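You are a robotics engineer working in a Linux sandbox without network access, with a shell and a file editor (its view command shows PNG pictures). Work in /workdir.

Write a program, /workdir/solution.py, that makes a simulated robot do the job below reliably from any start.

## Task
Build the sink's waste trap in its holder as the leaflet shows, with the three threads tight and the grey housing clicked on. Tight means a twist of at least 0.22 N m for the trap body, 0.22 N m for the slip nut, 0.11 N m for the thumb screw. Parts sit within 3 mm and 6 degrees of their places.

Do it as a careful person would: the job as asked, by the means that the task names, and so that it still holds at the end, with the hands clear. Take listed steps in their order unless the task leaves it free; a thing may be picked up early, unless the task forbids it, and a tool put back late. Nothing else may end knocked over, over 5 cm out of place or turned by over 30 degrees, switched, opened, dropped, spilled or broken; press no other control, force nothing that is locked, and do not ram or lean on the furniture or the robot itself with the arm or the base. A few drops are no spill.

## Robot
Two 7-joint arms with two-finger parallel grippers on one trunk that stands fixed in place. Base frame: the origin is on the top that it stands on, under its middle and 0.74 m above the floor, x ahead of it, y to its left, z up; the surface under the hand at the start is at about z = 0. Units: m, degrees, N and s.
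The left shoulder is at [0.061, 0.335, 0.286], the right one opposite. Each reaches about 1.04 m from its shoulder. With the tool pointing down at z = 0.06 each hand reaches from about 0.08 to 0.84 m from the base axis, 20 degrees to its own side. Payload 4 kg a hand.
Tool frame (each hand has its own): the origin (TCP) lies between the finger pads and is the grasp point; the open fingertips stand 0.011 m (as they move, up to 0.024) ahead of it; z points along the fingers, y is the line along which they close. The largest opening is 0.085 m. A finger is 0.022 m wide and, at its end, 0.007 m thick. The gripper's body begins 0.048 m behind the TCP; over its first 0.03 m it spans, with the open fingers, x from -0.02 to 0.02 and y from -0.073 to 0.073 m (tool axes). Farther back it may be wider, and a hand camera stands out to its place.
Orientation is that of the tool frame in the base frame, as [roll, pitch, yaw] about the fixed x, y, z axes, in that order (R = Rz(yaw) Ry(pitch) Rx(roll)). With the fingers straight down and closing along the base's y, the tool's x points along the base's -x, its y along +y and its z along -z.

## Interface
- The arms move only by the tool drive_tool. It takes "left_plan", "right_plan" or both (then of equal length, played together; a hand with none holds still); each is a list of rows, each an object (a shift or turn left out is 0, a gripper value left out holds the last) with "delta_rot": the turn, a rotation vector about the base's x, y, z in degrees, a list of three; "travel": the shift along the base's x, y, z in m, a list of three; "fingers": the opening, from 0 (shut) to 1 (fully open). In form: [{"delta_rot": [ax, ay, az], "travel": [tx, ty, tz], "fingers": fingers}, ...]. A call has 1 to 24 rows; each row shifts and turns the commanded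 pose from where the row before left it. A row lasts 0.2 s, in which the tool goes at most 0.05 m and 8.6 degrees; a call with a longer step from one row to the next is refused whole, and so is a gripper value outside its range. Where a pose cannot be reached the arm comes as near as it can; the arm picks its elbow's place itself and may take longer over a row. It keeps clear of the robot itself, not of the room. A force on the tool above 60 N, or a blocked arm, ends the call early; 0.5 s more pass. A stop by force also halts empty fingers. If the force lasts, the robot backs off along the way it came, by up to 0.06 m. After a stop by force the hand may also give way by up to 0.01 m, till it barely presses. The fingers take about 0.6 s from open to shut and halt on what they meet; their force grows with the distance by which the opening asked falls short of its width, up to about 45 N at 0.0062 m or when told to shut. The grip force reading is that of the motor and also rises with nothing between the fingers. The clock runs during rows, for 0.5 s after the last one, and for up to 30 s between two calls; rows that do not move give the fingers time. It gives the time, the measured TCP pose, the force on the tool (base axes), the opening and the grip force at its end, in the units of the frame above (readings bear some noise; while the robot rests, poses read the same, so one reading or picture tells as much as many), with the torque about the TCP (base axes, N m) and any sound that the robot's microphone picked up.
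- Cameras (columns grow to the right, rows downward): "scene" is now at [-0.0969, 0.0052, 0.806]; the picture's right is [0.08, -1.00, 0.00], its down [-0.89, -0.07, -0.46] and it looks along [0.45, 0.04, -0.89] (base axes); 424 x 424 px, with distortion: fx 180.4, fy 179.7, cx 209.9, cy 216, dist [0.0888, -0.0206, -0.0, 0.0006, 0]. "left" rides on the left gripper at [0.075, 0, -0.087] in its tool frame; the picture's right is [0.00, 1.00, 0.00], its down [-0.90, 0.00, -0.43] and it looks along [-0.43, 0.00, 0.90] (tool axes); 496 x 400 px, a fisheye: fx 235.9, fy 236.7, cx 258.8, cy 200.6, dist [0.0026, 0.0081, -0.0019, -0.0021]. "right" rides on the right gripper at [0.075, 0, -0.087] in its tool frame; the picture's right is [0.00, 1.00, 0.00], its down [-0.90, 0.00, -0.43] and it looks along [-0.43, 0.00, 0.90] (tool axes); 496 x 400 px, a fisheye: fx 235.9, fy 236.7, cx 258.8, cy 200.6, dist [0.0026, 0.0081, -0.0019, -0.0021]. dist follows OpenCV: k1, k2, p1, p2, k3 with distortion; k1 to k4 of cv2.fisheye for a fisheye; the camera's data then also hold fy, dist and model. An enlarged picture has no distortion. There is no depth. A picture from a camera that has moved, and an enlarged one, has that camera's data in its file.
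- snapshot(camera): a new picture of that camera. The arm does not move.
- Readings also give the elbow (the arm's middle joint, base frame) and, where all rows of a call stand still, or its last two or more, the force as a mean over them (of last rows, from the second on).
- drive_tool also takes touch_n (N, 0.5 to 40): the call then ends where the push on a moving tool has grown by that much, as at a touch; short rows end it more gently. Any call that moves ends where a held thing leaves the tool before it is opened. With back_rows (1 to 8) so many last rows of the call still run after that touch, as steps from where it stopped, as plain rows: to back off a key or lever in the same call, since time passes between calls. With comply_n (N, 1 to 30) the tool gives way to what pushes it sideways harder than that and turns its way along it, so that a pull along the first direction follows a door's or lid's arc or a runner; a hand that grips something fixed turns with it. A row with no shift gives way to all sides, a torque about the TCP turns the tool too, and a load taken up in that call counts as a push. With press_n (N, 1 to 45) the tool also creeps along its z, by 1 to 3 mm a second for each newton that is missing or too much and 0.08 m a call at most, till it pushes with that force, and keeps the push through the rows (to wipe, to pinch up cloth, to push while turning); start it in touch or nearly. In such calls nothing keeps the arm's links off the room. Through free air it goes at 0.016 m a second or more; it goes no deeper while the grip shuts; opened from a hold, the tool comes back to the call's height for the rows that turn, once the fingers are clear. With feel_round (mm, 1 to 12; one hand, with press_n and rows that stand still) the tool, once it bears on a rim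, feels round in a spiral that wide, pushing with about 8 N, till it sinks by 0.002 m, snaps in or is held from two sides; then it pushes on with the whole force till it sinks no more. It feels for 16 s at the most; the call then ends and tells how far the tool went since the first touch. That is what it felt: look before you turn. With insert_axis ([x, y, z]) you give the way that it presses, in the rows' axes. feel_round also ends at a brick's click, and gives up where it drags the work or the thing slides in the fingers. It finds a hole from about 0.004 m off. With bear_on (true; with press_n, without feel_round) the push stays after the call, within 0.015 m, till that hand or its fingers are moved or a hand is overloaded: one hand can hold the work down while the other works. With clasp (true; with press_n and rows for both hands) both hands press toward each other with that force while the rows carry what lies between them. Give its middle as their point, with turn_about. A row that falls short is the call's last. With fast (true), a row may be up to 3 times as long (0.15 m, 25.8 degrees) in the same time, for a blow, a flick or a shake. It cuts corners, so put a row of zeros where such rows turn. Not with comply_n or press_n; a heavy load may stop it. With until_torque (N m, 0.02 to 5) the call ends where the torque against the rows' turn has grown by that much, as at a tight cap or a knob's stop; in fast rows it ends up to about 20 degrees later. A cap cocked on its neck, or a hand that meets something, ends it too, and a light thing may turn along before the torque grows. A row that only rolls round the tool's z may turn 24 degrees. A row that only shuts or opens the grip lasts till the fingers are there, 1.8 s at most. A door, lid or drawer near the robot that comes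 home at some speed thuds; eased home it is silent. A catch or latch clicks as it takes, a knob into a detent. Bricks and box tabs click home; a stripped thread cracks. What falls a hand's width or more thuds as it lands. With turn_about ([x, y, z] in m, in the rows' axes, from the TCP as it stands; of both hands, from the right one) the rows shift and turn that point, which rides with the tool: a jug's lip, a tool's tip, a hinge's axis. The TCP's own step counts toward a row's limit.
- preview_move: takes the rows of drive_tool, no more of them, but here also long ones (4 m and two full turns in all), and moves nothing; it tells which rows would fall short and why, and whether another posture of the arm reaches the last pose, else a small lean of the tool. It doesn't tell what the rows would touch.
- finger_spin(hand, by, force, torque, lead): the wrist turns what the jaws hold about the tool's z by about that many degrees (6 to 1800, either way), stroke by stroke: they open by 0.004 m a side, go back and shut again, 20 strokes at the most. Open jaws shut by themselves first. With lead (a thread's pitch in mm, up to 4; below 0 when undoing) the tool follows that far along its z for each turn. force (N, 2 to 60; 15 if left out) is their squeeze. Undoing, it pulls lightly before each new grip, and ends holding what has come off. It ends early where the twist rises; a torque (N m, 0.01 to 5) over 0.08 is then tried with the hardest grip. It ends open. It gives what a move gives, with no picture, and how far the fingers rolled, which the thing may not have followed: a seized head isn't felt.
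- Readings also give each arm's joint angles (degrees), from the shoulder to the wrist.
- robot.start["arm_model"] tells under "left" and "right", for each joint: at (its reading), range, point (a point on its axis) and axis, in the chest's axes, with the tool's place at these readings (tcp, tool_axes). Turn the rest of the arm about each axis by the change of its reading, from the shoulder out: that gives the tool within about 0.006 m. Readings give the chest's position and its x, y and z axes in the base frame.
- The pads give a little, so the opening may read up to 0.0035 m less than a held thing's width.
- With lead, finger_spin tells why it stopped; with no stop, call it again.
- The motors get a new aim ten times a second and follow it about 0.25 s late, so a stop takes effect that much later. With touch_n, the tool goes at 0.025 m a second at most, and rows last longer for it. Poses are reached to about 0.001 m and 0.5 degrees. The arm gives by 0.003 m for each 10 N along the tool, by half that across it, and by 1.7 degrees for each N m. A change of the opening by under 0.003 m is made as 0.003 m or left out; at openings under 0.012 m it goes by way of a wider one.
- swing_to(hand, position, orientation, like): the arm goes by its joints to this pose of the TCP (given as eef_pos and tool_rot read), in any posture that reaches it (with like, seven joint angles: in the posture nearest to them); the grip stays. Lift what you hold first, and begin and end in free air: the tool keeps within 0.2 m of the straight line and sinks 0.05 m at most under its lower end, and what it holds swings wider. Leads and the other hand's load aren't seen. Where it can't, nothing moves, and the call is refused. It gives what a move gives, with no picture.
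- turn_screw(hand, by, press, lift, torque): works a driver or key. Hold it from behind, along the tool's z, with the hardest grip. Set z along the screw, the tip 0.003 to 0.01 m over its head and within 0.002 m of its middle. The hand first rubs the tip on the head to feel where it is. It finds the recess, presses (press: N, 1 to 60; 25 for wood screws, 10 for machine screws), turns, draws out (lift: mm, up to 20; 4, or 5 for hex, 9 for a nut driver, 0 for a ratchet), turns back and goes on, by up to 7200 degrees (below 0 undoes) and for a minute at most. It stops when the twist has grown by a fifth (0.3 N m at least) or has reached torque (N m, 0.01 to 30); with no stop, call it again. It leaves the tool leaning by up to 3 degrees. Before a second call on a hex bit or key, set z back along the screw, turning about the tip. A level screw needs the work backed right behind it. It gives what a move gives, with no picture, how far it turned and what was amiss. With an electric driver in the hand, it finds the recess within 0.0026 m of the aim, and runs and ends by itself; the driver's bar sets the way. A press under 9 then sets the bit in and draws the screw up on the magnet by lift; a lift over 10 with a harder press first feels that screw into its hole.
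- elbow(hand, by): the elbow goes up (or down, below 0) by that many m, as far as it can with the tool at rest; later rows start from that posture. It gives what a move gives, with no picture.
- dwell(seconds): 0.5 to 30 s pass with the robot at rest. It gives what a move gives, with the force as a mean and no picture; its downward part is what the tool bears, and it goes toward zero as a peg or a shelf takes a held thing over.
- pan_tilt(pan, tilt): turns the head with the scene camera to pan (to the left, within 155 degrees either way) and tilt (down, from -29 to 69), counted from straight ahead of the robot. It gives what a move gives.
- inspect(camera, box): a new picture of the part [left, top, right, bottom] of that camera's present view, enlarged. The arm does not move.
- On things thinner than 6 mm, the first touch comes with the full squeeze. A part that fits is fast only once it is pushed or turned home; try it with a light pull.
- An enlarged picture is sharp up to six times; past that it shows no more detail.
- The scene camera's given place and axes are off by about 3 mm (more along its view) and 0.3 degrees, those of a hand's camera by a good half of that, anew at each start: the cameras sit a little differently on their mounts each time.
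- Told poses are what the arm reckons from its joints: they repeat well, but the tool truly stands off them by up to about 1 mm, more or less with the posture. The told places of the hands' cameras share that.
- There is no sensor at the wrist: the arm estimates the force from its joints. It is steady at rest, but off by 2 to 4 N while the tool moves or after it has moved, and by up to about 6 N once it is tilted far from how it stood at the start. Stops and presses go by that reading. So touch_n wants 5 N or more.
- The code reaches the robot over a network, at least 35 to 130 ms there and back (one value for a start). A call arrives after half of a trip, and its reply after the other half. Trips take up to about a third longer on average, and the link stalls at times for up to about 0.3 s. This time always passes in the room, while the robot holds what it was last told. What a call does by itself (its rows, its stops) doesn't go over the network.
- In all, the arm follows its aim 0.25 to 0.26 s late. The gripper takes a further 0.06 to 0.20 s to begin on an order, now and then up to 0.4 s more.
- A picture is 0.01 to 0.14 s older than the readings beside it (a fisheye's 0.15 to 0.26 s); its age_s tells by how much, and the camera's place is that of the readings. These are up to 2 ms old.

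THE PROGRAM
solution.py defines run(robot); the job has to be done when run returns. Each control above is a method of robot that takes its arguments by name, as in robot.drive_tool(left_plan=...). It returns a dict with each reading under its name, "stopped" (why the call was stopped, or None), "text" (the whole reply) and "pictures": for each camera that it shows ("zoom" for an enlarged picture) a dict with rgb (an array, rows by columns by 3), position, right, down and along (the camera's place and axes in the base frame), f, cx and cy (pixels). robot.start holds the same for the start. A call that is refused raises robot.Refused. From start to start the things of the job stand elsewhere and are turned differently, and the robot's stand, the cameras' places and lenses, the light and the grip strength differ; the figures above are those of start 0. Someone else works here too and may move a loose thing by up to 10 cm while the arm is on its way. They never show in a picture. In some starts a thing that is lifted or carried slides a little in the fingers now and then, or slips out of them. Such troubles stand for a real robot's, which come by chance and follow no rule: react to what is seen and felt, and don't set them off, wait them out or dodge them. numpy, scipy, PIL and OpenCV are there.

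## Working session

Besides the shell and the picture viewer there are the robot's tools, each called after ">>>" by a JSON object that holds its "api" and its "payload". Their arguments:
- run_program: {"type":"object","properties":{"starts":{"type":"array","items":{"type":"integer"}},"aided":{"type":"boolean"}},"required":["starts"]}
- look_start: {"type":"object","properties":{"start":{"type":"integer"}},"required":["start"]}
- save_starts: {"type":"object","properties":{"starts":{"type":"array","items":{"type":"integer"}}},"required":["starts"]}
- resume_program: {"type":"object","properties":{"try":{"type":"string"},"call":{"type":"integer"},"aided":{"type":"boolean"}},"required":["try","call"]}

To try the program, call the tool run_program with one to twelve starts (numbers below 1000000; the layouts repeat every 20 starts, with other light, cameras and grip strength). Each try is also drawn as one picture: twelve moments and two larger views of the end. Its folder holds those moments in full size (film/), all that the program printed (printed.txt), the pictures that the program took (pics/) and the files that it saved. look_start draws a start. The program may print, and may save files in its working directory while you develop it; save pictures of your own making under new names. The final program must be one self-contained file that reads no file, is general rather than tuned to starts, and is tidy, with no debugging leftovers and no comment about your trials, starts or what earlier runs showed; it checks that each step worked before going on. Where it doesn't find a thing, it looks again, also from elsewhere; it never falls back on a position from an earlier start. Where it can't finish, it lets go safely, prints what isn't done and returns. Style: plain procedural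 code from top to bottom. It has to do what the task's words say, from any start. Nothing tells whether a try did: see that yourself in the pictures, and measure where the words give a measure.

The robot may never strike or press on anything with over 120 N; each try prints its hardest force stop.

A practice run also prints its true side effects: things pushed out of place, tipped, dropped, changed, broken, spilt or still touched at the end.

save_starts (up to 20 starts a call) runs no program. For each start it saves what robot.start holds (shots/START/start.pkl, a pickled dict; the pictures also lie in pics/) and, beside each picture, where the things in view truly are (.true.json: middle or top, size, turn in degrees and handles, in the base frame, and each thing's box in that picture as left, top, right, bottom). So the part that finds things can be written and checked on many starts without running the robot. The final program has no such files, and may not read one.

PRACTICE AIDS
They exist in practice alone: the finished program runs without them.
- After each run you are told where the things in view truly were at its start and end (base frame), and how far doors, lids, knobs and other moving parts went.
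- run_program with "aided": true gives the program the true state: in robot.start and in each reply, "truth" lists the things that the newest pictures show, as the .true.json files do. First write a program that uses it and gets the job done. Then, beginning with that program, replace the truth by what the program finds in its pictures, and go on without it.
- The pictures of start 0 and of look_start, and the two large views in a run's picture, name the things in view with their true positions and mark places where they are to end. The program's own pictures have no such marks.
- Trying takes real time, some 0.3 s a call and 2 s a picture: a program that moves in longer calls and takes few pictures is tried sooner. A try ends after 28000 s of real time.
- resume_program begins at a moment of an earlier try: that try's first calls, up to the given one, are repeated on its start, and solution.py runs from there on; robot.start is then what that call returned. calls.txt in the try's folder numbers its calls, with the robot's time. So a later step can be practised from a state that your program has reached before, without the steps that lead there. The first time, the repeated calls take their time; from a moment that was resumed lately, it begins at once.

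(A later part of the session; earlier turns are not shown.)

>>> {"api": "run_program", "payload": {"starts": [400,401,402,403,404,405,406,407,408,409]}}

```text
start 400: the program ran to its end; ended at 1547 s after 562 calls; force stops 0; side effects: none; picture: runs/076_start400/film.png
truly, at the start (base frame, m): trap cup middle [0.138, -0.062, 0.031], turned -163.0 degrees; cup seal middle [0.265, 0.089, 0.011], turned -92.0 degrees; dip tube middle [0.24, -0.087, 0.03], turned 105.0 degrees; inlet pipe middle [0.341, 0.14, 0.048], turned -9.0 degrees; pipe washer middle [0.35, 0.086, 0.012], turned -92.0 degrees; waste gasket middle [0.435, 0.083, 0.011], turned -92.0 degrees; waste strainer middle [0.439, -0.132, 0.006], turned 93.0 degrees; trap body middle [0.347, -0.256, 0.025], turned -86.0 degrees; slip nut middle [0.173, 0.11, 0.012], turned 148.0 degrees; waste housing middle [0.451, 0.243, 0.023], turned -177.0 degrees; thumb screw middle [0.226, 0.011, 0.01], turned -39.0 degrees; trap leaflet middle [0.614, 0.012, 0.133], turned -88.0 degrees; seal rest middle [0.35, 0.086, 0.005], turned -92.0 degrees; screw block middle [0.288, 0.265, 0.011], turned -90.0 degrees; soap grate middle [0.378, -0.355, 0.007], turned -86.0 degrees; short flask middle [0.438, -0.435, 0.04], turned -90.0 degrees
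truly, at the end (base frame, m): trap cup middle [0.348, -0.051, 0.043], turned -150.0 degrees; cup seal middle [0.348, -0.051, 0.059], turned -94.0 degrees; dip tube middle [0.348, -0.05, 0.067], turned 104.0 degrees; inlet pipe middle [0.348, -0.051, 0.145], turned -8.0 degrees; pipe washer middle [0.348, -0.05, 0.146], turned -102.0 degrees; waste gasket middle [0.348, -0.051, 0.219], turned -94.0 degrees; waste strainer middle [0.347, -0.051, 0.218], turned 92.0 degrees; trap body middle [0.348, -0.067, 0.102], turned -91.0 degrees; slip nut middle [0.348, -0.051, 0.141], turned 149.0 degrees; waste housing middle [0.348, -0.051, 0.198], turned -173.0 degrees; thumb screw middle [0.348, -0.051, 0.22], turned 123.0 degrees; bamboo tray middle [0.308, 0.75, 0.018], turned -90.0 degrees; stone stand middle [0.323, -0.632, 0.011], turned -90.0 degrees; black collar middle [0.258, -0.435, 0.013], turned -90.0 degrees; tall flask middle [0.438, -0.835, 0.055], turned -90.0 degrees; bristle head middle [0.443, -0.735, 0.023], turned -90.0 degrees
The trap is built, tight and clicked on.

start 401: the program ran to its end; ended at 1460 s after 545 calls; force stops 0; side effects: none; picture: runs/076_start401/film.png
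truly, at the start (base frame, m): trap cup middle [0.44, 0.189, 0.031], turned -163.0 degrees; cup seal middle [0.302, 0.316, 0.011], turned -83.0 degrees; dip tube middle [0.235, 0.001, 0.03], turned 36.0 degrees; inlet pipe middle [0.26, 0.226, 0.048], turned -1.0 degrees; pipe washer middle [0.387, 0.326, 0.012], turned -83.0 degrees; waste gasket middle [0.471, 0.335, 0.011], turned -83.0 degrees; waste strainer middle [0.154, 0.18, 0.006], turned -53.0 degrees; trap body middle [0.419, 0.047, 0.025], turned 127.0 degrees; slip nut middle [0.248, 0.593, 0.012], turned -29.0 degrees; waste housing middle [0.165, 0.34, 0.023], turned -47.0 degrees; thumb screw middle [0.316, 0.044, 0.01], turned 48.0 degrees; soap grate middle [0.378, -0.155, 0.007], turned -86.0 degrees; black pump head middle [0.265, -0.16, 0.009], turned -90.0 degrees; short flask middle [0.438, -0.235, 0.04], turned -90.0 degrees; trap leaflet middle [0.62, 0.177, 0.133], turned -91.0 degrees; neck seal middle [0.343, -0.245, 0.005], turned -90.0 degrees
truly, at the end (base frame, m): trap cup middle [0.348, 0.15, 0.043], turned -150.0 degrees; cup seal middle [0.349, 0.15, 0.059], turned -86.0 degrees; dip tube middle [0.348, 0.15, 0.067], turned 34.0 degrees; inlet pipe middle [0.349, 0.15, 0.145], turned -2.0 degrees; pipe washer middle [0.348, 0.15, 0.146], turned -91.0 degrees; waste gasket middle [0.35, 0.15, 0.219], turned -86.0 degrees; waste strainer middle [0.35, 0.15, 0.218], turned -53.0 degrees; trap body middle [0.348, 0.133, 0.102], turned -92.0 degrees; slip nut middle [0.348, 0.15, 0.141], turned -46.0 degrees; waste housing middle [0.349, 0.15, 0.198], turned -47.0 degrees; thumb screw middle [0.349, 0.15, 0.22], turned -89.0 degrees; long pump tube middle [0.408, -0.764, 0.07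], turned -90.0 degrees; short pump tube middle [0.408, -0.816, 0.085], turned -90.0 degrees; pump block middle [0.408, -0.79, 0.047], turned -90.0 degrees; tall flask middle [0.438, -0.635, 0.055], turned -90.0 degrees; screw block middle [0.287, 0.466, 0.011], turned -89.0 degrees
The trap is built, tight and clicked on.

start 402: the program ran to its end; ended at 1625 s after 623 calls; force stops 0; side effects: none; picture: runs/076_start402/film.png
truly, at the start (base frame, m): trap cup middle [0.188, -0.227, 0.031], turned -132.0 degrees; cup seal middle [0.19, 0.081, 0.011], turned -87.0 degrees; dip tube middle [0.232, -0.087, 0.03], turned 144.0 degrees; inlet pipe middle [0.294, 0.009, 0.048], turned 30.0 degrees; pipe washer middle [0.275, 0.085, 0.012], turned -87.0 degrees; waste gasket middle [0.36, 0.089, 0.011], turned -87.0 degrees; waste strainer middle [0.447, 0.244, 0.006], turned 4.0 degrees; trap body middle [0.34, -0.188, 0.025], turned 154.0 degrees; slip nut middle [0.454, -0.047, 0.012], turned 138.0 degrees; waste housing middle [0.106, 0.205, 0.023], turned -27.0 degrees; thumb screw middle [0.348, 0.325, 0.01], turned 74.0 degrees; screw block middle [0.288, 0.265, 0.011], turned -90.0 degrees; trap leaflet middle [0.622, 0.01, 0.133], turned -90.0 degrees; seal rest middle [0.275, 0.085, 0.005], turned -87.0 degrees; soap grate middle [0.378, -0.355, 0.007], turned -86.0 degrees; short flask middle [0.438, -0.435, 0.04], turned -90.0 degrees
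truly, at the end (base frame, m): trap cup middle [0.348, -0.05, 0.043], turned -32.0 degrees; cup seal middle [0.348, -0.05, 0.059], turned -87.0 degrees; inlet pipe middle [0.348, -0.05, 0.145], turned 31.0 degrees; waste gasket middle [0.348, -0.051, 0.219], turned -85.0 degrees; waste strainer middle [0.348, -0.051, 0.218], turned 4.0 degrees; trap body middle [0.348, -0.067, 0.102], turned -89.0 degrees; slip nut middle [0.348, -0.05, 0.141], turned 117.0 degrees; waste housing middle [0.348, -0.05, 0.198], turned -23.0 degrees; thumb screw middle [0.348, -0.05, 0.22], turned -62.0 degrees; bamboo tray middle [0.308, 0.75, 0.018], turned -90.0 degrees; stone stand middle [0.323, -0.632, 0.011], turned -90.0 degrees; black collar middle [0.258, -0.435, 0.013], turned -90.0 degrees; tall flask middle [0.438, -0.835, 0.055], turned -90.0 degrees; bristle head middle [0.443, -0.735, 0.023], turned -90.0 degrees; long pump tube middle [0.408, -0.964, 0.07], turned -90.0 degrees; neck seal middle [0.343, -0.445, 0.005], turned -90.0 degrees
Setback: the fingers did not get hold of the housing.
The trap is built, tight and clicked on.

start 403: the program ran to its end; ended at 1779 s after 655 calls; force stops 0; side effects: none; picture: runs/076_start403/film.png
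truly, at the start (base frame, m): trap cup middle [0.237, -0.079, 0.031], turned 61.0 degrees; cup seal middle [0.225, 0.107, 0.011], turned -90.0 degrees; dip tube middle [0.222, -0.235, 0.03], turned -8.0 degrees; inlet pipe middle [0.119, 0.221, 0.048], turned -156.0 degrees; pipe washer middle [0.31, 0.107, 0.012], turned -90.0 degrees; waste gasket middle [0.395, 0.108, 0.011], turned -90.0 degrees; waste strainer middle [0.196, 0.321, 0.006], turned -61.0 degrees; trap body middle [0.349, -0.217, 0.025], turned -106.0 degrees; slip nut middle [0.597, 0.273, 0.012], turned -34.0 degrees; waste housing middle [0.404, 0.262, 0.023], turned -142.0 degrees; thumb screw middle [0.386, 0.023, 0.01], turned -122.0 degrees; trap leaflet middle [0.595, 0.004, 0.133], turned -90.0 degrees; screw block middle [0.288, 0.265, 0.011], turned -90.0 degrees; soap grate middle [0.378, -0.355, 0.007], turned -86.0 degrees; seal rest middle [0.31, 0.107, 0.005], turned -90.0 degrees; black pump head middle [0.264, -0.36, 0.009], turned -90.0 degrees
truly, at the end (base frame, m): trap cup middle [0.349, -0.05, 0.043], turned 30.0 degrees; cup seal middle [0.349, -0.05, 0.059], turned -99.0 degrees; inlet pipe middle [0.349, -0.05, 0.145], turned -154.0 degrees; waste gasket middle [0.348, -0.05, 0.219], turned -85.0 degrees; waste strainer middle [0.349, -0.049, 0.218], turned -61.0 degrees; trap body middle [0.348, -0.066, 0.102], turned -93.0 degrees; slip nut middle [0.349, -0.05, 0.141], turned -51.0 degrees; waste housing middle [0.349, -0.05, 0.198], turned -134.0 degrees; thumb screw middle [0.349, -0.05, 0.22], turned -157.0 degrees; bamboo tray middle [0.308, 0.75, 0.018], turned -90.0 degrees; stone stand middle [0.323, -0.632, 0.011], turned -90.0 degrees; black collar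 middle [0.258, -0.435, 0.013], turned -90.0 degrees; tall flask middle [0.438, -0.835, 0.055], turned -90.0 degrees; bristle head middle [0.443, -0.735, 0.023], turned -90.0 degrees; long pump tube middle [0.408, -0.964, 0.07], turned -90.0 degrees; neck seal middle [0.343, -0.445, 0.005], turned -90.0 degrees
Setback: the arm was stopped: stopped (right hand): the held thing left the tool; the commanded pose is now the measured one.
Setback: the arm was stopped: stopped (right hand): the held thing left the tool; the commanded pose is now the measured one.
Setback: the housing is not where it was seen.
The trap is built, tight and clicked on.

start 404: the program ran to its end; ended at 1436 s after 529 calls; force stops 0; side effects: none; picture: runs/076_start404/film.png
truly, at the start (base frame, m): trap cup middle [0.075, -0.167, 0.031], turned 141.0 degrees; cup seal middle [0.24, 0.031, 0.011], turned -89.0 degrees; dip tube middle [0.22, -0.198, 0.03], turned 54.0 degrees; inlet pipe middle [0.254, 0.102, 0.048], turned 1.0 degrees; pipe washer middle [0.325, 0.033, 0.012], turned -89.0 degrees; waste gasket middle [0.41, 0.034, 0.011], turned -89.0 degrees; waste strainer middle [0.007, 0.117, 0.006], turned -80.0 degrees; trap body middle [0.39, -0.095, 0.026], turned 158.0 degrees; slip nut middle [0.156, -0.035, 0.012], turned -4.0 degrees; waste housing middle [0.398, 0.258, 0.023], turned -28.0 degrees; thumb screw middle [0.37, 0.156, 0.01], turned 129.0 degrees; trap leaflet middle [0.573, -0.015, 0.133], turned -89.0 degrees; short flask middle [0.388, -0.485, 0.04], turned -90.0 degrees; soap grate middle [0.328, -0.405, 0.007], turned -86.0 degrees; seal rest middle [0.325, 0.033, 0.005], turned -89.0 degrees; screw block middle [0.238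, 0.215, 0.011], turned -90.0 degrees
truly, at the end (base frame, m): trap cup middle [0.298, -0.1, 0.043], turned 148.0 degrees; cup seal middle [0.297, -0.1, 0.059], turned -90.0 degrees; dip tube middle [0.297, -0.1, 0.067], turned 54.0 degrees; inlet pipe middle [0.298, -0.1, 0.145], turned 4.0 degrees; pipe washer middle [0.298, -0.1, 0.146], turned -94.0 degrees; waste gasket middle [0.298, -0.1, 0.219], turned -80.0 degrees; waste strainer middle [0.298, -0.1, 0.218], turned -79.0 degrees; trap body middle [0.298, -0.117, 0.102], turned -89.0 degrees; slip nut middle [0.298, -0.1, 0.141], turned -28.0 degrees; waste housing middle [0.298, -0.1, 0.198], turned -23.0 degrees; thumb screw middle [0.298, -0.1, 0.22], turned -84.0 degrees; bamboo tray middle [0.258, 0.7, 0.018], turned -90.0 degrees; stone stand middle [0.273, -0.682, 0.011], turned -90.0 degrees; black collar middle [0.208, -0.485, 0.013], turned -90.0 degrees; bristle head middle [0.393, -0.785, 0.023], turned -90.0 degrees; neck seal middle [0.293, -0.495, 0.005], turned -90.0 degrees
The trap is built, tight and clicked on.

start 405: the program ran to its end; ended at 1880 s after 725 calls; force stops 0; side effects: none; picture: runs/076_start405/film.png
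truly, at the start (base frame, m): trap cup middle [0.19, -0.104, 0.031], turned -75.0 degrees; cup seal middle [0.181, 0.244, 0.011], turned -93.0 degrees; dip tube middle [0.045, 0.107, 0.03], turned -121.0 degrees; inlet pipe middle [0.051, 0.453, 0.048], turned 153.0 degrees; pipe washer middle [0.266, 0.239, 0.012], turned -93.0 degrees; waste gasket middle [0.351, 0.235, 0.011], turned -93.0 degrees; waste strainer middle [0.124, 0.037, 0.006], turned -92.0 degrees; trap body middle [0.333, -0.029, 0.025], turned 112.0 degrees; slip nut middle [0.132, 0.133, 0.012], turned 114.0 degrees; waste housing middle [0.209, 0.319, 0.023], turned 89.0 degrees; thumb screw middle [0.091, 0.248, 0.01], turned 132.0 degrees; trap leaflet middle [0.511, 0.108, 0.133], turned -88.0 degrees; soap grate middle [0.278, -0.205, 0.007], turned -86.0 degrees; screw block middle [0.188, 0.415, 0.011], turned -90.0 degrees; seal rest middle [0.266, 0.239, 0.005], turned -93.0 degrees; short flask middle [0.338, -0.285, 0.04], turned -90.0 degrees
truly, at the end (base frame, m): trap cup middle [0.248, 0.1, 0.043], turned -33.0 degrees; inlet pipe middle [0.248, 0.1, 0.145], turned 153.0 degrees; waste gasket middle [0.248, 0.1, 0.219], turned -96.0 degrees; waste strainer middle [0.249, 0.1, 0.218], turned -98.0 degrees; trap body middle [0.247, 0.083, 0.102], turned -93.0 degrees; slip nut middle [0.248, 0.1, 0.141], turned 79.0 degrees; waste housing middle [0.248, 0.1, 0.198], turned 89.0 degrees; thumb screw middle [0.248, 0.1, 0.22], turned 1.0 degrees; long pump tube middle [0.308, -0.814, 0.07], turned -90.0 degrees; short pump tube middle [0.308, -0.866, 0.085], turned -90.0 degrees; tall flask middle [0.338, -0.685, 0.055], turned -90.0 degrees; pump block middle [0.308, -0.84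, 0.047], turned -90.0 degrees; bristle head middle [0.343, -0.585, 0.023], turned -90.0 degrees; bamboo tray middle [0.208, 0.9, 0.018], turned -90.0 degrees; stone stand middle [0.223, -0.482, 0.011], turned -90.0 degrees; screw block middle [0.187, 0.417, 0.011], turned -91.0 degrees
Setback: the cup could not be lifted.
Setback: the screw could not be lifted.
The trap is built, tight and clicked on.

start 406: the program ran to its end; ended at 1637 s after 627 calls; force stops 0; side effects: none; picture: runs/076_start406/film.png
truly, at the start (base frame, m): trap cup middle [0.384, -0.265, 0.031], turned 75.0 degrees; cup seal middle [0.246, 0.157, 0.011], turned -106.0 degrees; dip tube middle [0.453, 0.024, 0.03], turned -72.0 degrees; inlet pipe middle [0.168, 0.057, 0.048], turned 154.0 degrees; pipe washer middle [0.328, 0.134, 0.012], turned -106.0 degrees; waste gasket middle [0.41, 0.111, 0.011], turned -106.0 degrees; waste strainer middle [0.083, 0.122, 0.006], turned 8.0 degrees; trap body middle [0.285, -0.033, 0.028], turned 35.0 degrees; slip nut middle [0.183, -0.156, 0.012], turned 72.0 degrees; waste housing middle [0.397, 0.275, 0.023], turned 12.0 degrees; thumb screw middle [0.265, 0.331, 0.01], turned -156.0 degrees; trap leaflet middle [0.613, 0.054, 0.133], turned -89.0 degrees; screw block middle [0.288, 0.265, 0.011], turned -90.0 degrees; soap grate middle [0.378, -0.355, 0.007], turned -86.0 degrees; seal rest middle [0.328, 0.134, 0.005], turned -106.0 degrees; black pump head middle [0.264, -0.36, 0.009], turned -90.0 degrees
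truly, at the end (base frame, m): trap cup middle [0.349, -0.05, 0.043], turned 90.0 degrees; cup seal middle [0.348, -0.05, 0.059], turned -105.0 degrees; inlet pipe middle [0.349, -0.051, 0.145], turned 159.0 degrees; waste gasket middle [0.349, -0.051, 0.219], turned -103.0 degrees; waste strainer middle [0.349, -0.05, 0.218], turned 9.0 degrees; trap body middle [0.349, -0.067, 0.102], turned -89.0 degrees; slip nut middle [0.349, -0.05, 0.141], turned 59.0 degrees; waste housing middle [0.349, -0.051, 0.198], turned 12.0 degrees; thumb screw middle [0.349, -0.051, 0.22], turned -142.0 degrees; bamboo tray middle [0.308, 0.75, 0.018], turned -90.0 degrees; stone stand middle [0.323, -0.632, 0.011], turned -90.0 degrees; black collar middle [0.258, -0.435, 0.013], turned -90.0 degrees; tall flask middle [0.438, -0.835, 0.055], turned -90.0 degrees; bristle head middle [0.443, -0.735, 0.023], turned -90.0 degrees; long pump tube middle [0.408, -0.964, 0.07], turned -90.0 degrees; neck seal middle [0.343, -0.445, 0.005], turned -90.0 degrees
Setback: the gasket could not be lifted.
The trap is built, tight and clicked on.

start 407: the program ran to its end; ended at 1439 s after 545 calls; force stops 0; side effects: none; picture: runs/076_start407/film.png
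truly, at the start (base frame, m): trap cup middle [0.244, 0.009, 0.031], turned 47.0 degrees; cup seal middle [0.29, 0.271, 0.011], turned -101.0 degrees; dip tube middle [0.475, 0.157, 0.03], turned 108.0 degrees; inlet pipe middle [0.229, 0.097, 0.048], turned 114.0 degrees; pipe washer middle [0.373, 0.254, 0.012], turned -101.0 degrees; waste gasket middle [0.457, 0.237, 0.011], turned -101.0 degrees; waste strainer middle [0.158, 0.426, 0.006], turned 103.0 degrees; trap body middle [0.415, -0.035, 0.025], turned 66.0 degrees; slip nut middle [0.383, 0.392, 0.012], turned -174.0 degrees; waste housing middle [0.178, 0.294, 0.023], turned 179.0 degrees; thumb screw middle [0.2, 0.152, 0.01], turned 7.0 degrees; screw block middle [0.288, 0.465, 0.011], turned -90.0 degrees; soap grate middle [0.378, -0.155, 0.007], turned -86.0 degrees; trap leaflet middle [0.622, 0.21, 0.133], turned -90.0 degrees; black pump head middle [0.264, -0.16, 0.009], turned -90.0 degrees; seal rest middle [0.373, 0.254, 0.005], turned -101.0 degrees
truly, at the end (base frame, m): trap cup middle [0.349, 0.15, 0.043], turned 30.0 degrees; cup seal middle [0.348, 0.15, 0.059], turned -105.0 degrees; dip tube middle [0.348, 0.151, 0.067], turned 105.0 degrees; inlet pipe middle [0.349, 0.15, 0.145], turned 117.0 degrees; pipe washer middle [0.349, 0.151, 0.146], turned -93.0 degrees; waste gasket middle [0.349, 0.15, 0.219], turned -99.0 degrees; waste strainer middle [0.349, 0.15, 0.218], turned 103.0 degrees; trap body middle [0.348, 0.134, 0.102], turned -92.0 degrees; slip nut middle [0.349, 0.15, 0.141], turned 172.0 degrees; waste housing middle [0.349, 0.15, 0.198], turned 180.0 degrees; thumb screw middle [0.349, 0.15, 0.22], turned -163.0 degrees; long pump tube middle [0.408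, -0.764, 0.07], turned -90.0 degrees; short pump tube middle [0.408, -0.816, 0.085], turned -90.0 degrees; pump block middle [0.408, -0.79, 0.047], turned -90.0 degrees; tall flask middle [0.438, -0.635, 0.055], turned -90.0 degrees; screw block middle [0.288, 0.465, 0.011], turned -90.0 degrees
The trap is built, tight and clicked on.

start 408: the program ran to its end; ended at 1803 s after 707 calls; force stops 0; side effects: none; picture: runs/076_start408/film.png
truly, at the start (base frame, m): trap cup middle [0.388, -0.333, 0.031], turned -18.0 degrees; cup seal middle [0.26, -0.022, 0.011], turned -96.0 degrees; dip tube middle [0.182, 0.019, 0.03], turned 5.0 degrees; inlet pipe middle [0.41, -0.108, 0.048], turned -109.0 degrees; pipe washer middle [0.344, -0.031, 0.012], turned -96.0 degrees; waste gasket middle [0.429, -0.04, 0.011], turned -96.0 degrees; waste strainer middle [0.196, 0.253, 0.006], turned 95.0 degrees; trap body middle [0.439, -0.218, 0.025], turned -76.0 degrees; slip nut middle [0.357, 0.055, 0.012], turned -80.0 degrees; waste housing middle [0.388, 0.218, 0.023], turned -114.0 degrees; thumb screw middle [0.072, 0.068, 0.01], turned 0.0 degrees; screw block middle [0.288, 0.165, 0.011], turned -90.0 degrees; trap leaflet middle [0.617, -0.127, 0.133], turned -90.0 degrees; seal rest middle [0.344, -0.031, 0.005], turned -96.0 degrees; soap grate middle [0.378, -0.455, 0.007], turned -86.0 degrees; black pump head middle [0.264, -0.46, 0.009], turned -90.0 degrees
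truly, at the end (base frame, m): trap cup middle [0.349, -0.15, 0.043], turned -30.0 degrees; inlet pipe middle [0.349, -0.15, 0.145], turned -111.0 degrees; waste gasket middle [0.349, -0.15, 0.219], turned -104.0 degrees; waste strainer middle [0.35, -0.15, 0.218], turned 151.0 degrees; trap body middle [0.349, -0.167, 0.102], turned -90.0 degrees; slip nut middle [0.349, -0.15, 0.141], turned -104.0 degrees; waste housing middle [0.349, -0.15, 0.198], turned -117.0 degrees; thumb screw middle [0.349, -0.15, 0.22], turned 131.0 degrees; bamboo tray middle [0.308, 0.65, 0.018], turned -90.0 degrees; stone stand middle [0.323, -0.732, 0.011], turned -90.0 degrees; black collar middle [0.258, -0.535, 0.013], turned -90.0 degrees; neck seal middle [0.343, -0.545, 0.005], turned -90.0 degrees; black pump head middle [0.264, -0.46, 0.009], turned -90.0 degrees; soap block middle [0.443, -0.635, 0.014], turned -6.0 degrees; short flask middle [0.438, -0.535, 0.04], turned -90.0 degrees; bristle head middle [0.443, -0.835, 0.023], turned -90.0 degrees
Setback: the arm was stopped: stopped (right hand): the held thing left the tool; the commanded pose is now the measured one.
Setback: the arm was stopped: stopped (right hand): the held thing left the tool; the commanded pose is now the measured one.
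The trap is built, tight and clicked on.

start 409: the program ran to its end; ended at 1586 s after 603 calls; force stops 0; side effects: none; picture: runs/076_start409/film.png
truly, at the start (base frame, m): trap cup middle [0.366, -0.213, 0.031], turned 77.0 degrees; cup seal middle [0.217, 0.101, 0.011], turned -83.0 degrees; dip tube middle [0.459, -0.24, 0.03], turned 144.0 degrees; inlet pipe middle [0.283, 0.358, 0.048], turned 35.0 degrees; pipe washer middle [0.301, 0.111, 0.012], turned -83.0 degrees; waste gasket middle [0.385, 0.122, 0.011], turned -83.0 degrees; waste strainer middle [0.219, -0.075, 0.006], turned -167.0 degrees; trap body middle [0.425, -0.063, 0.028], turned -147.0 degrees; slip nut middle [0.382, 0.278, 0.012], turned 44.0 degrees; waste housing middle [0.141, 0.256, 0.023], turned -70.0 degrees; thumb screw middle [0.256, 0.027, 0.01], turned 102.0 degrees; trap leaflet middle [0.619, 0.024, 0.133], turned -90.0 degrees; seal rest middle [0.301, 0.111, 0.005], turned -83.0 degrees; short flask middle [0.438, -0.435, 0.04], turned -90.0 degrees; soap grate middle [0.378, -0.355, 0.007], turned -86.0 degrees; screw block middle [0.288, 0.265, 0.011], turned -90.0 degrees
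truly, at the end (base frame, m): trap cup middle [0.348, -0.05, 0.043], turned 89.0 degrees; cup seal middle [0.349, -0.05, 0.059], turned -85.0 degrees; dip tube middle [0.349, -0.05, 0.067], turned 140.0 degrees; inlet pipe middle [0.348, -0.05, 0.145], turned 38.0 degrees; pipe washer middle [0.349, -0.05, 0.146], turned -84.0 degrees; waste gasket middle [0.348, -0.05, 0.219], turned -82.0 degrees; waste strainer middle [0.348, -0.05, 0.218], turned -165.0 degrees; trap body middle [0.347, -0.067, 0.102], turned -95.0 degrees; slip nut middle [0.348, -0.05, 0.141], turned 35.0 degrees; waste housing middle [0.348, -0.05, 0.198], turned -70.0 degrees; thumb screw middle [0.348, -0.05, 0.22], turned 157.0 degrees; bamboo tray middle [0.308, 0.75, 0.018], turned -90.0 degrees; stone stand middle [0.323, -0.632, 0.011], turned -90.0 degrees; black collar middle [0.258, -0.435, 0.013], turned -90.0 degrees; tall flask middle [0.438, -0.835, 0.055], turned -90.0 degrees; bristle head middle [0.443, -0.735, 0.023], turned -90.0 degrees
The trap is built, tight and clicked on.
```

View /workdir/runs/076_start409/film.png

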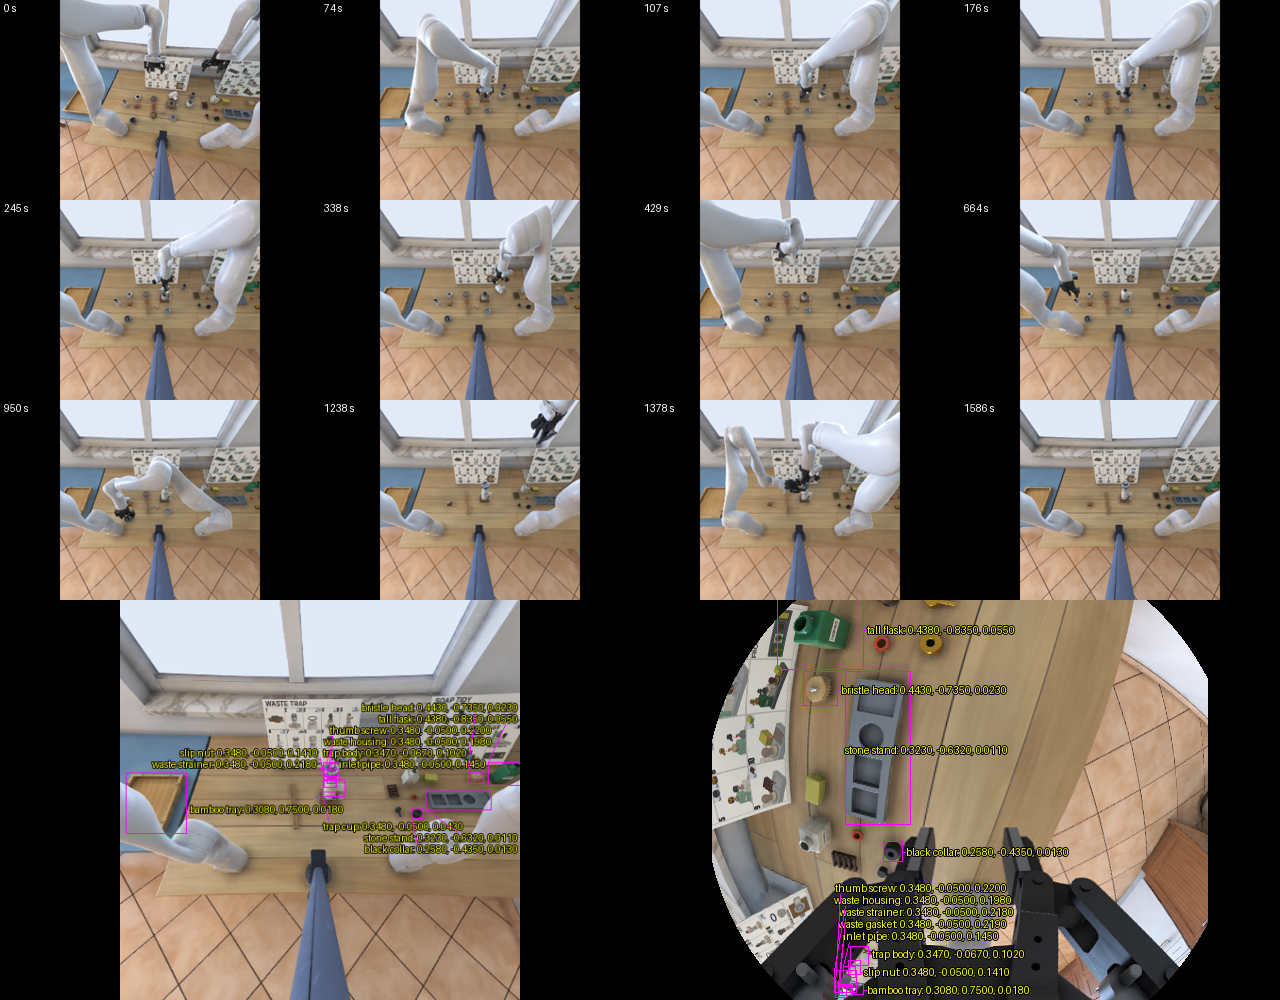

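```bash
cd /workdir/runs/076_start409; ls; ls film; grep -n 'finger_spin' calls.txt | cut -c1-260 | head -20
```

```text
calls.txt
film
film.png
pics
printed.txt
solution.py
00_0s.png
01_74s.png
02_107s.png
03_176s.png
04_245s.png
05_338s.png
06_429s.png
07_664s.png
08_950s.png
09_1238s.png
10_1378s.png
11_1586s.png
238:238 581.7 s finger_spin
243:243 629.5 s finger_spin
246:246 644.0 s finger_spin
344:344 854.3 s finger_spin
350:350 901.8 s finger_spin
356:356 920.7 s finger_spin
575:575 1378.3 s finger_spin
581:581 1446.0 s finger_spin
586:586 1523.7 s finger_spin
592:592 1554.0 s finger_spin
593:593 1565.7 s finger_spin
```

```bash
cd /workdir/runs; ls 076_start405/pics | wc -l; ls 076_start405/pics | grep png | tr '\n' ' ' | cut -c1-2500; echo; grep -n 'finger_spin' 076_start405/calls.txt | head -20; cat ../dev/mont.py
```

```text
226
000_left.png 000_right.png 000_scene.png 008_scene.png 009_zoom.png 010_zoom.png 011_zoom.png 012_zoom.png 013_zoom.png 014_zoom.png 015_zoom.png 016_zoom.png 020_left.png 021_zoom.png 026_zoom.png 030_zoom.png 034_zoom.png 037_zoom.png 041_zoom.png 044_zoom.png 054_zoom.png 057_zoom.png 061_zoom.png 064_zoom.png 068_zoom.png 071_zoom.png 083_zoom.png 101_right.png 102_zoom.png 105_zoom.png 109_zoom.png 119_zoom.png 130_zoom.png 135_zoom.png 153_zoom.png 163_zoom.png 172_zoom.png 177_zoom.png 184_zoom.png 186_zoom.png 192_zoom.png 204_zoom.png 208_zoom.png 214_zoom.png 218_zoom.png 229_zoom.png 241_zoom.png 244_zoom.png 249_zoom.png 262_zoom.png 270_zoom.png 275_zoom.png 287_zoom.png 292_zoom.png 299_zoom.png 304_zoom.png 327_zoom.png 334_zoom.png 344_zoom.png 353_zoom.png 357_zoom.png 367_zoom.png 371_zoom.png 377_zoom.png 386_zoom.png 396_zoom.png 400_zoom.png 409_zoom.png 411_zoom.png 423_zoom.png 425_zoom.png 431_zoom.png 444_zoom.png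 449_zoom.png 455_zoom.png 460_zoom.png 478_zoom.png 483_zoom.png 495_zoom.png 499_zoom.png 509_zoom.png 512_zoom.png 520_zoom.png 527_zoom.png 538_zoom.png 542_zoom.png 551_zoom.png 553_zoom.png 562_zoom.png 577_zoom.png 581_zoom.png 590_zoom.png 596_zoom.png 615_left.png 616_zoom.png 624_zoom.png 632_zoom.png 642_zoom.png 656_zoom.png 669_zoom.png 672_zoom.png 680_zoom.png 693_zoom.png 694_zoom.png 695_zoom.png 703_zoom.png 707_zoom.png 720_zoom.png 724_zoom.png 733_zoom.png 740_zoom.png 748_zoom.png 773_zoom.png 

273:273 647.7 s finger_spin
279:279 704.8 s finger_spin
285:285 725.2 s finger_spin
421:421 1010.0 s finger_spin
427:427 1066.8 s finger_spin
429:429 1080.2 s finger_spin
701:701 1695.9 s finger_spin
703:703 1754.3 s finger_spin
705:705 1813.2 s finger_spin
708:708 1828.0 s finger_spin
714:714 1860.1 s finger_spin
import sys,cv2,numpy as np
# mont.py out cols size files...
out,cols,sz=sys.argv[1],int(sys.argv[2]),int(sys.argv[3]); ims=[]
for f in sys.argv[4:]:
    im=cv2.imread(f); h,w=im.shape[:2]; s=sz/max(h,w); im=cv2.resize(im,(int(w*s),int(h*s)),interpolation=cv2.INTER_AREA if s<1 else cv2.INTER_CUBIC)
    cv2.putText(im,'/'.join(f.split('/')[-2:])[-28:-4],(2,12),0,0.42,(0,255,255),1); ims.append(im)
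H=max(i.shape[0] for i in ims);W=max(i.shape[1] for i in ims)
rows=-(-len(ims)//cols); M=np.zeros((rows*H,cols*W,3),np.uint8)
for k,i in enumerate(ims): M[k//cols*H:k//cols*H+i.shape[0],k%cols*W:k%cols*W+i.shape[1]]=i
cv2.imwrite(out,M)
```

```bash
cd /workdir/runs; P=076_start405/pics; python3 ../dev/mont.py /tmp/m1.png 6 200 $(for n in 135 153 163 172 177 184 186 192 204 208 214 218 229 249 262 292 327 353 357 367 371 377 386 396 400 409 411 431 444 460 483 512 520 527 553 562 596 720 724 773; do echo $P/${n}_zoom.png; done)
```

```text
(no output)
```

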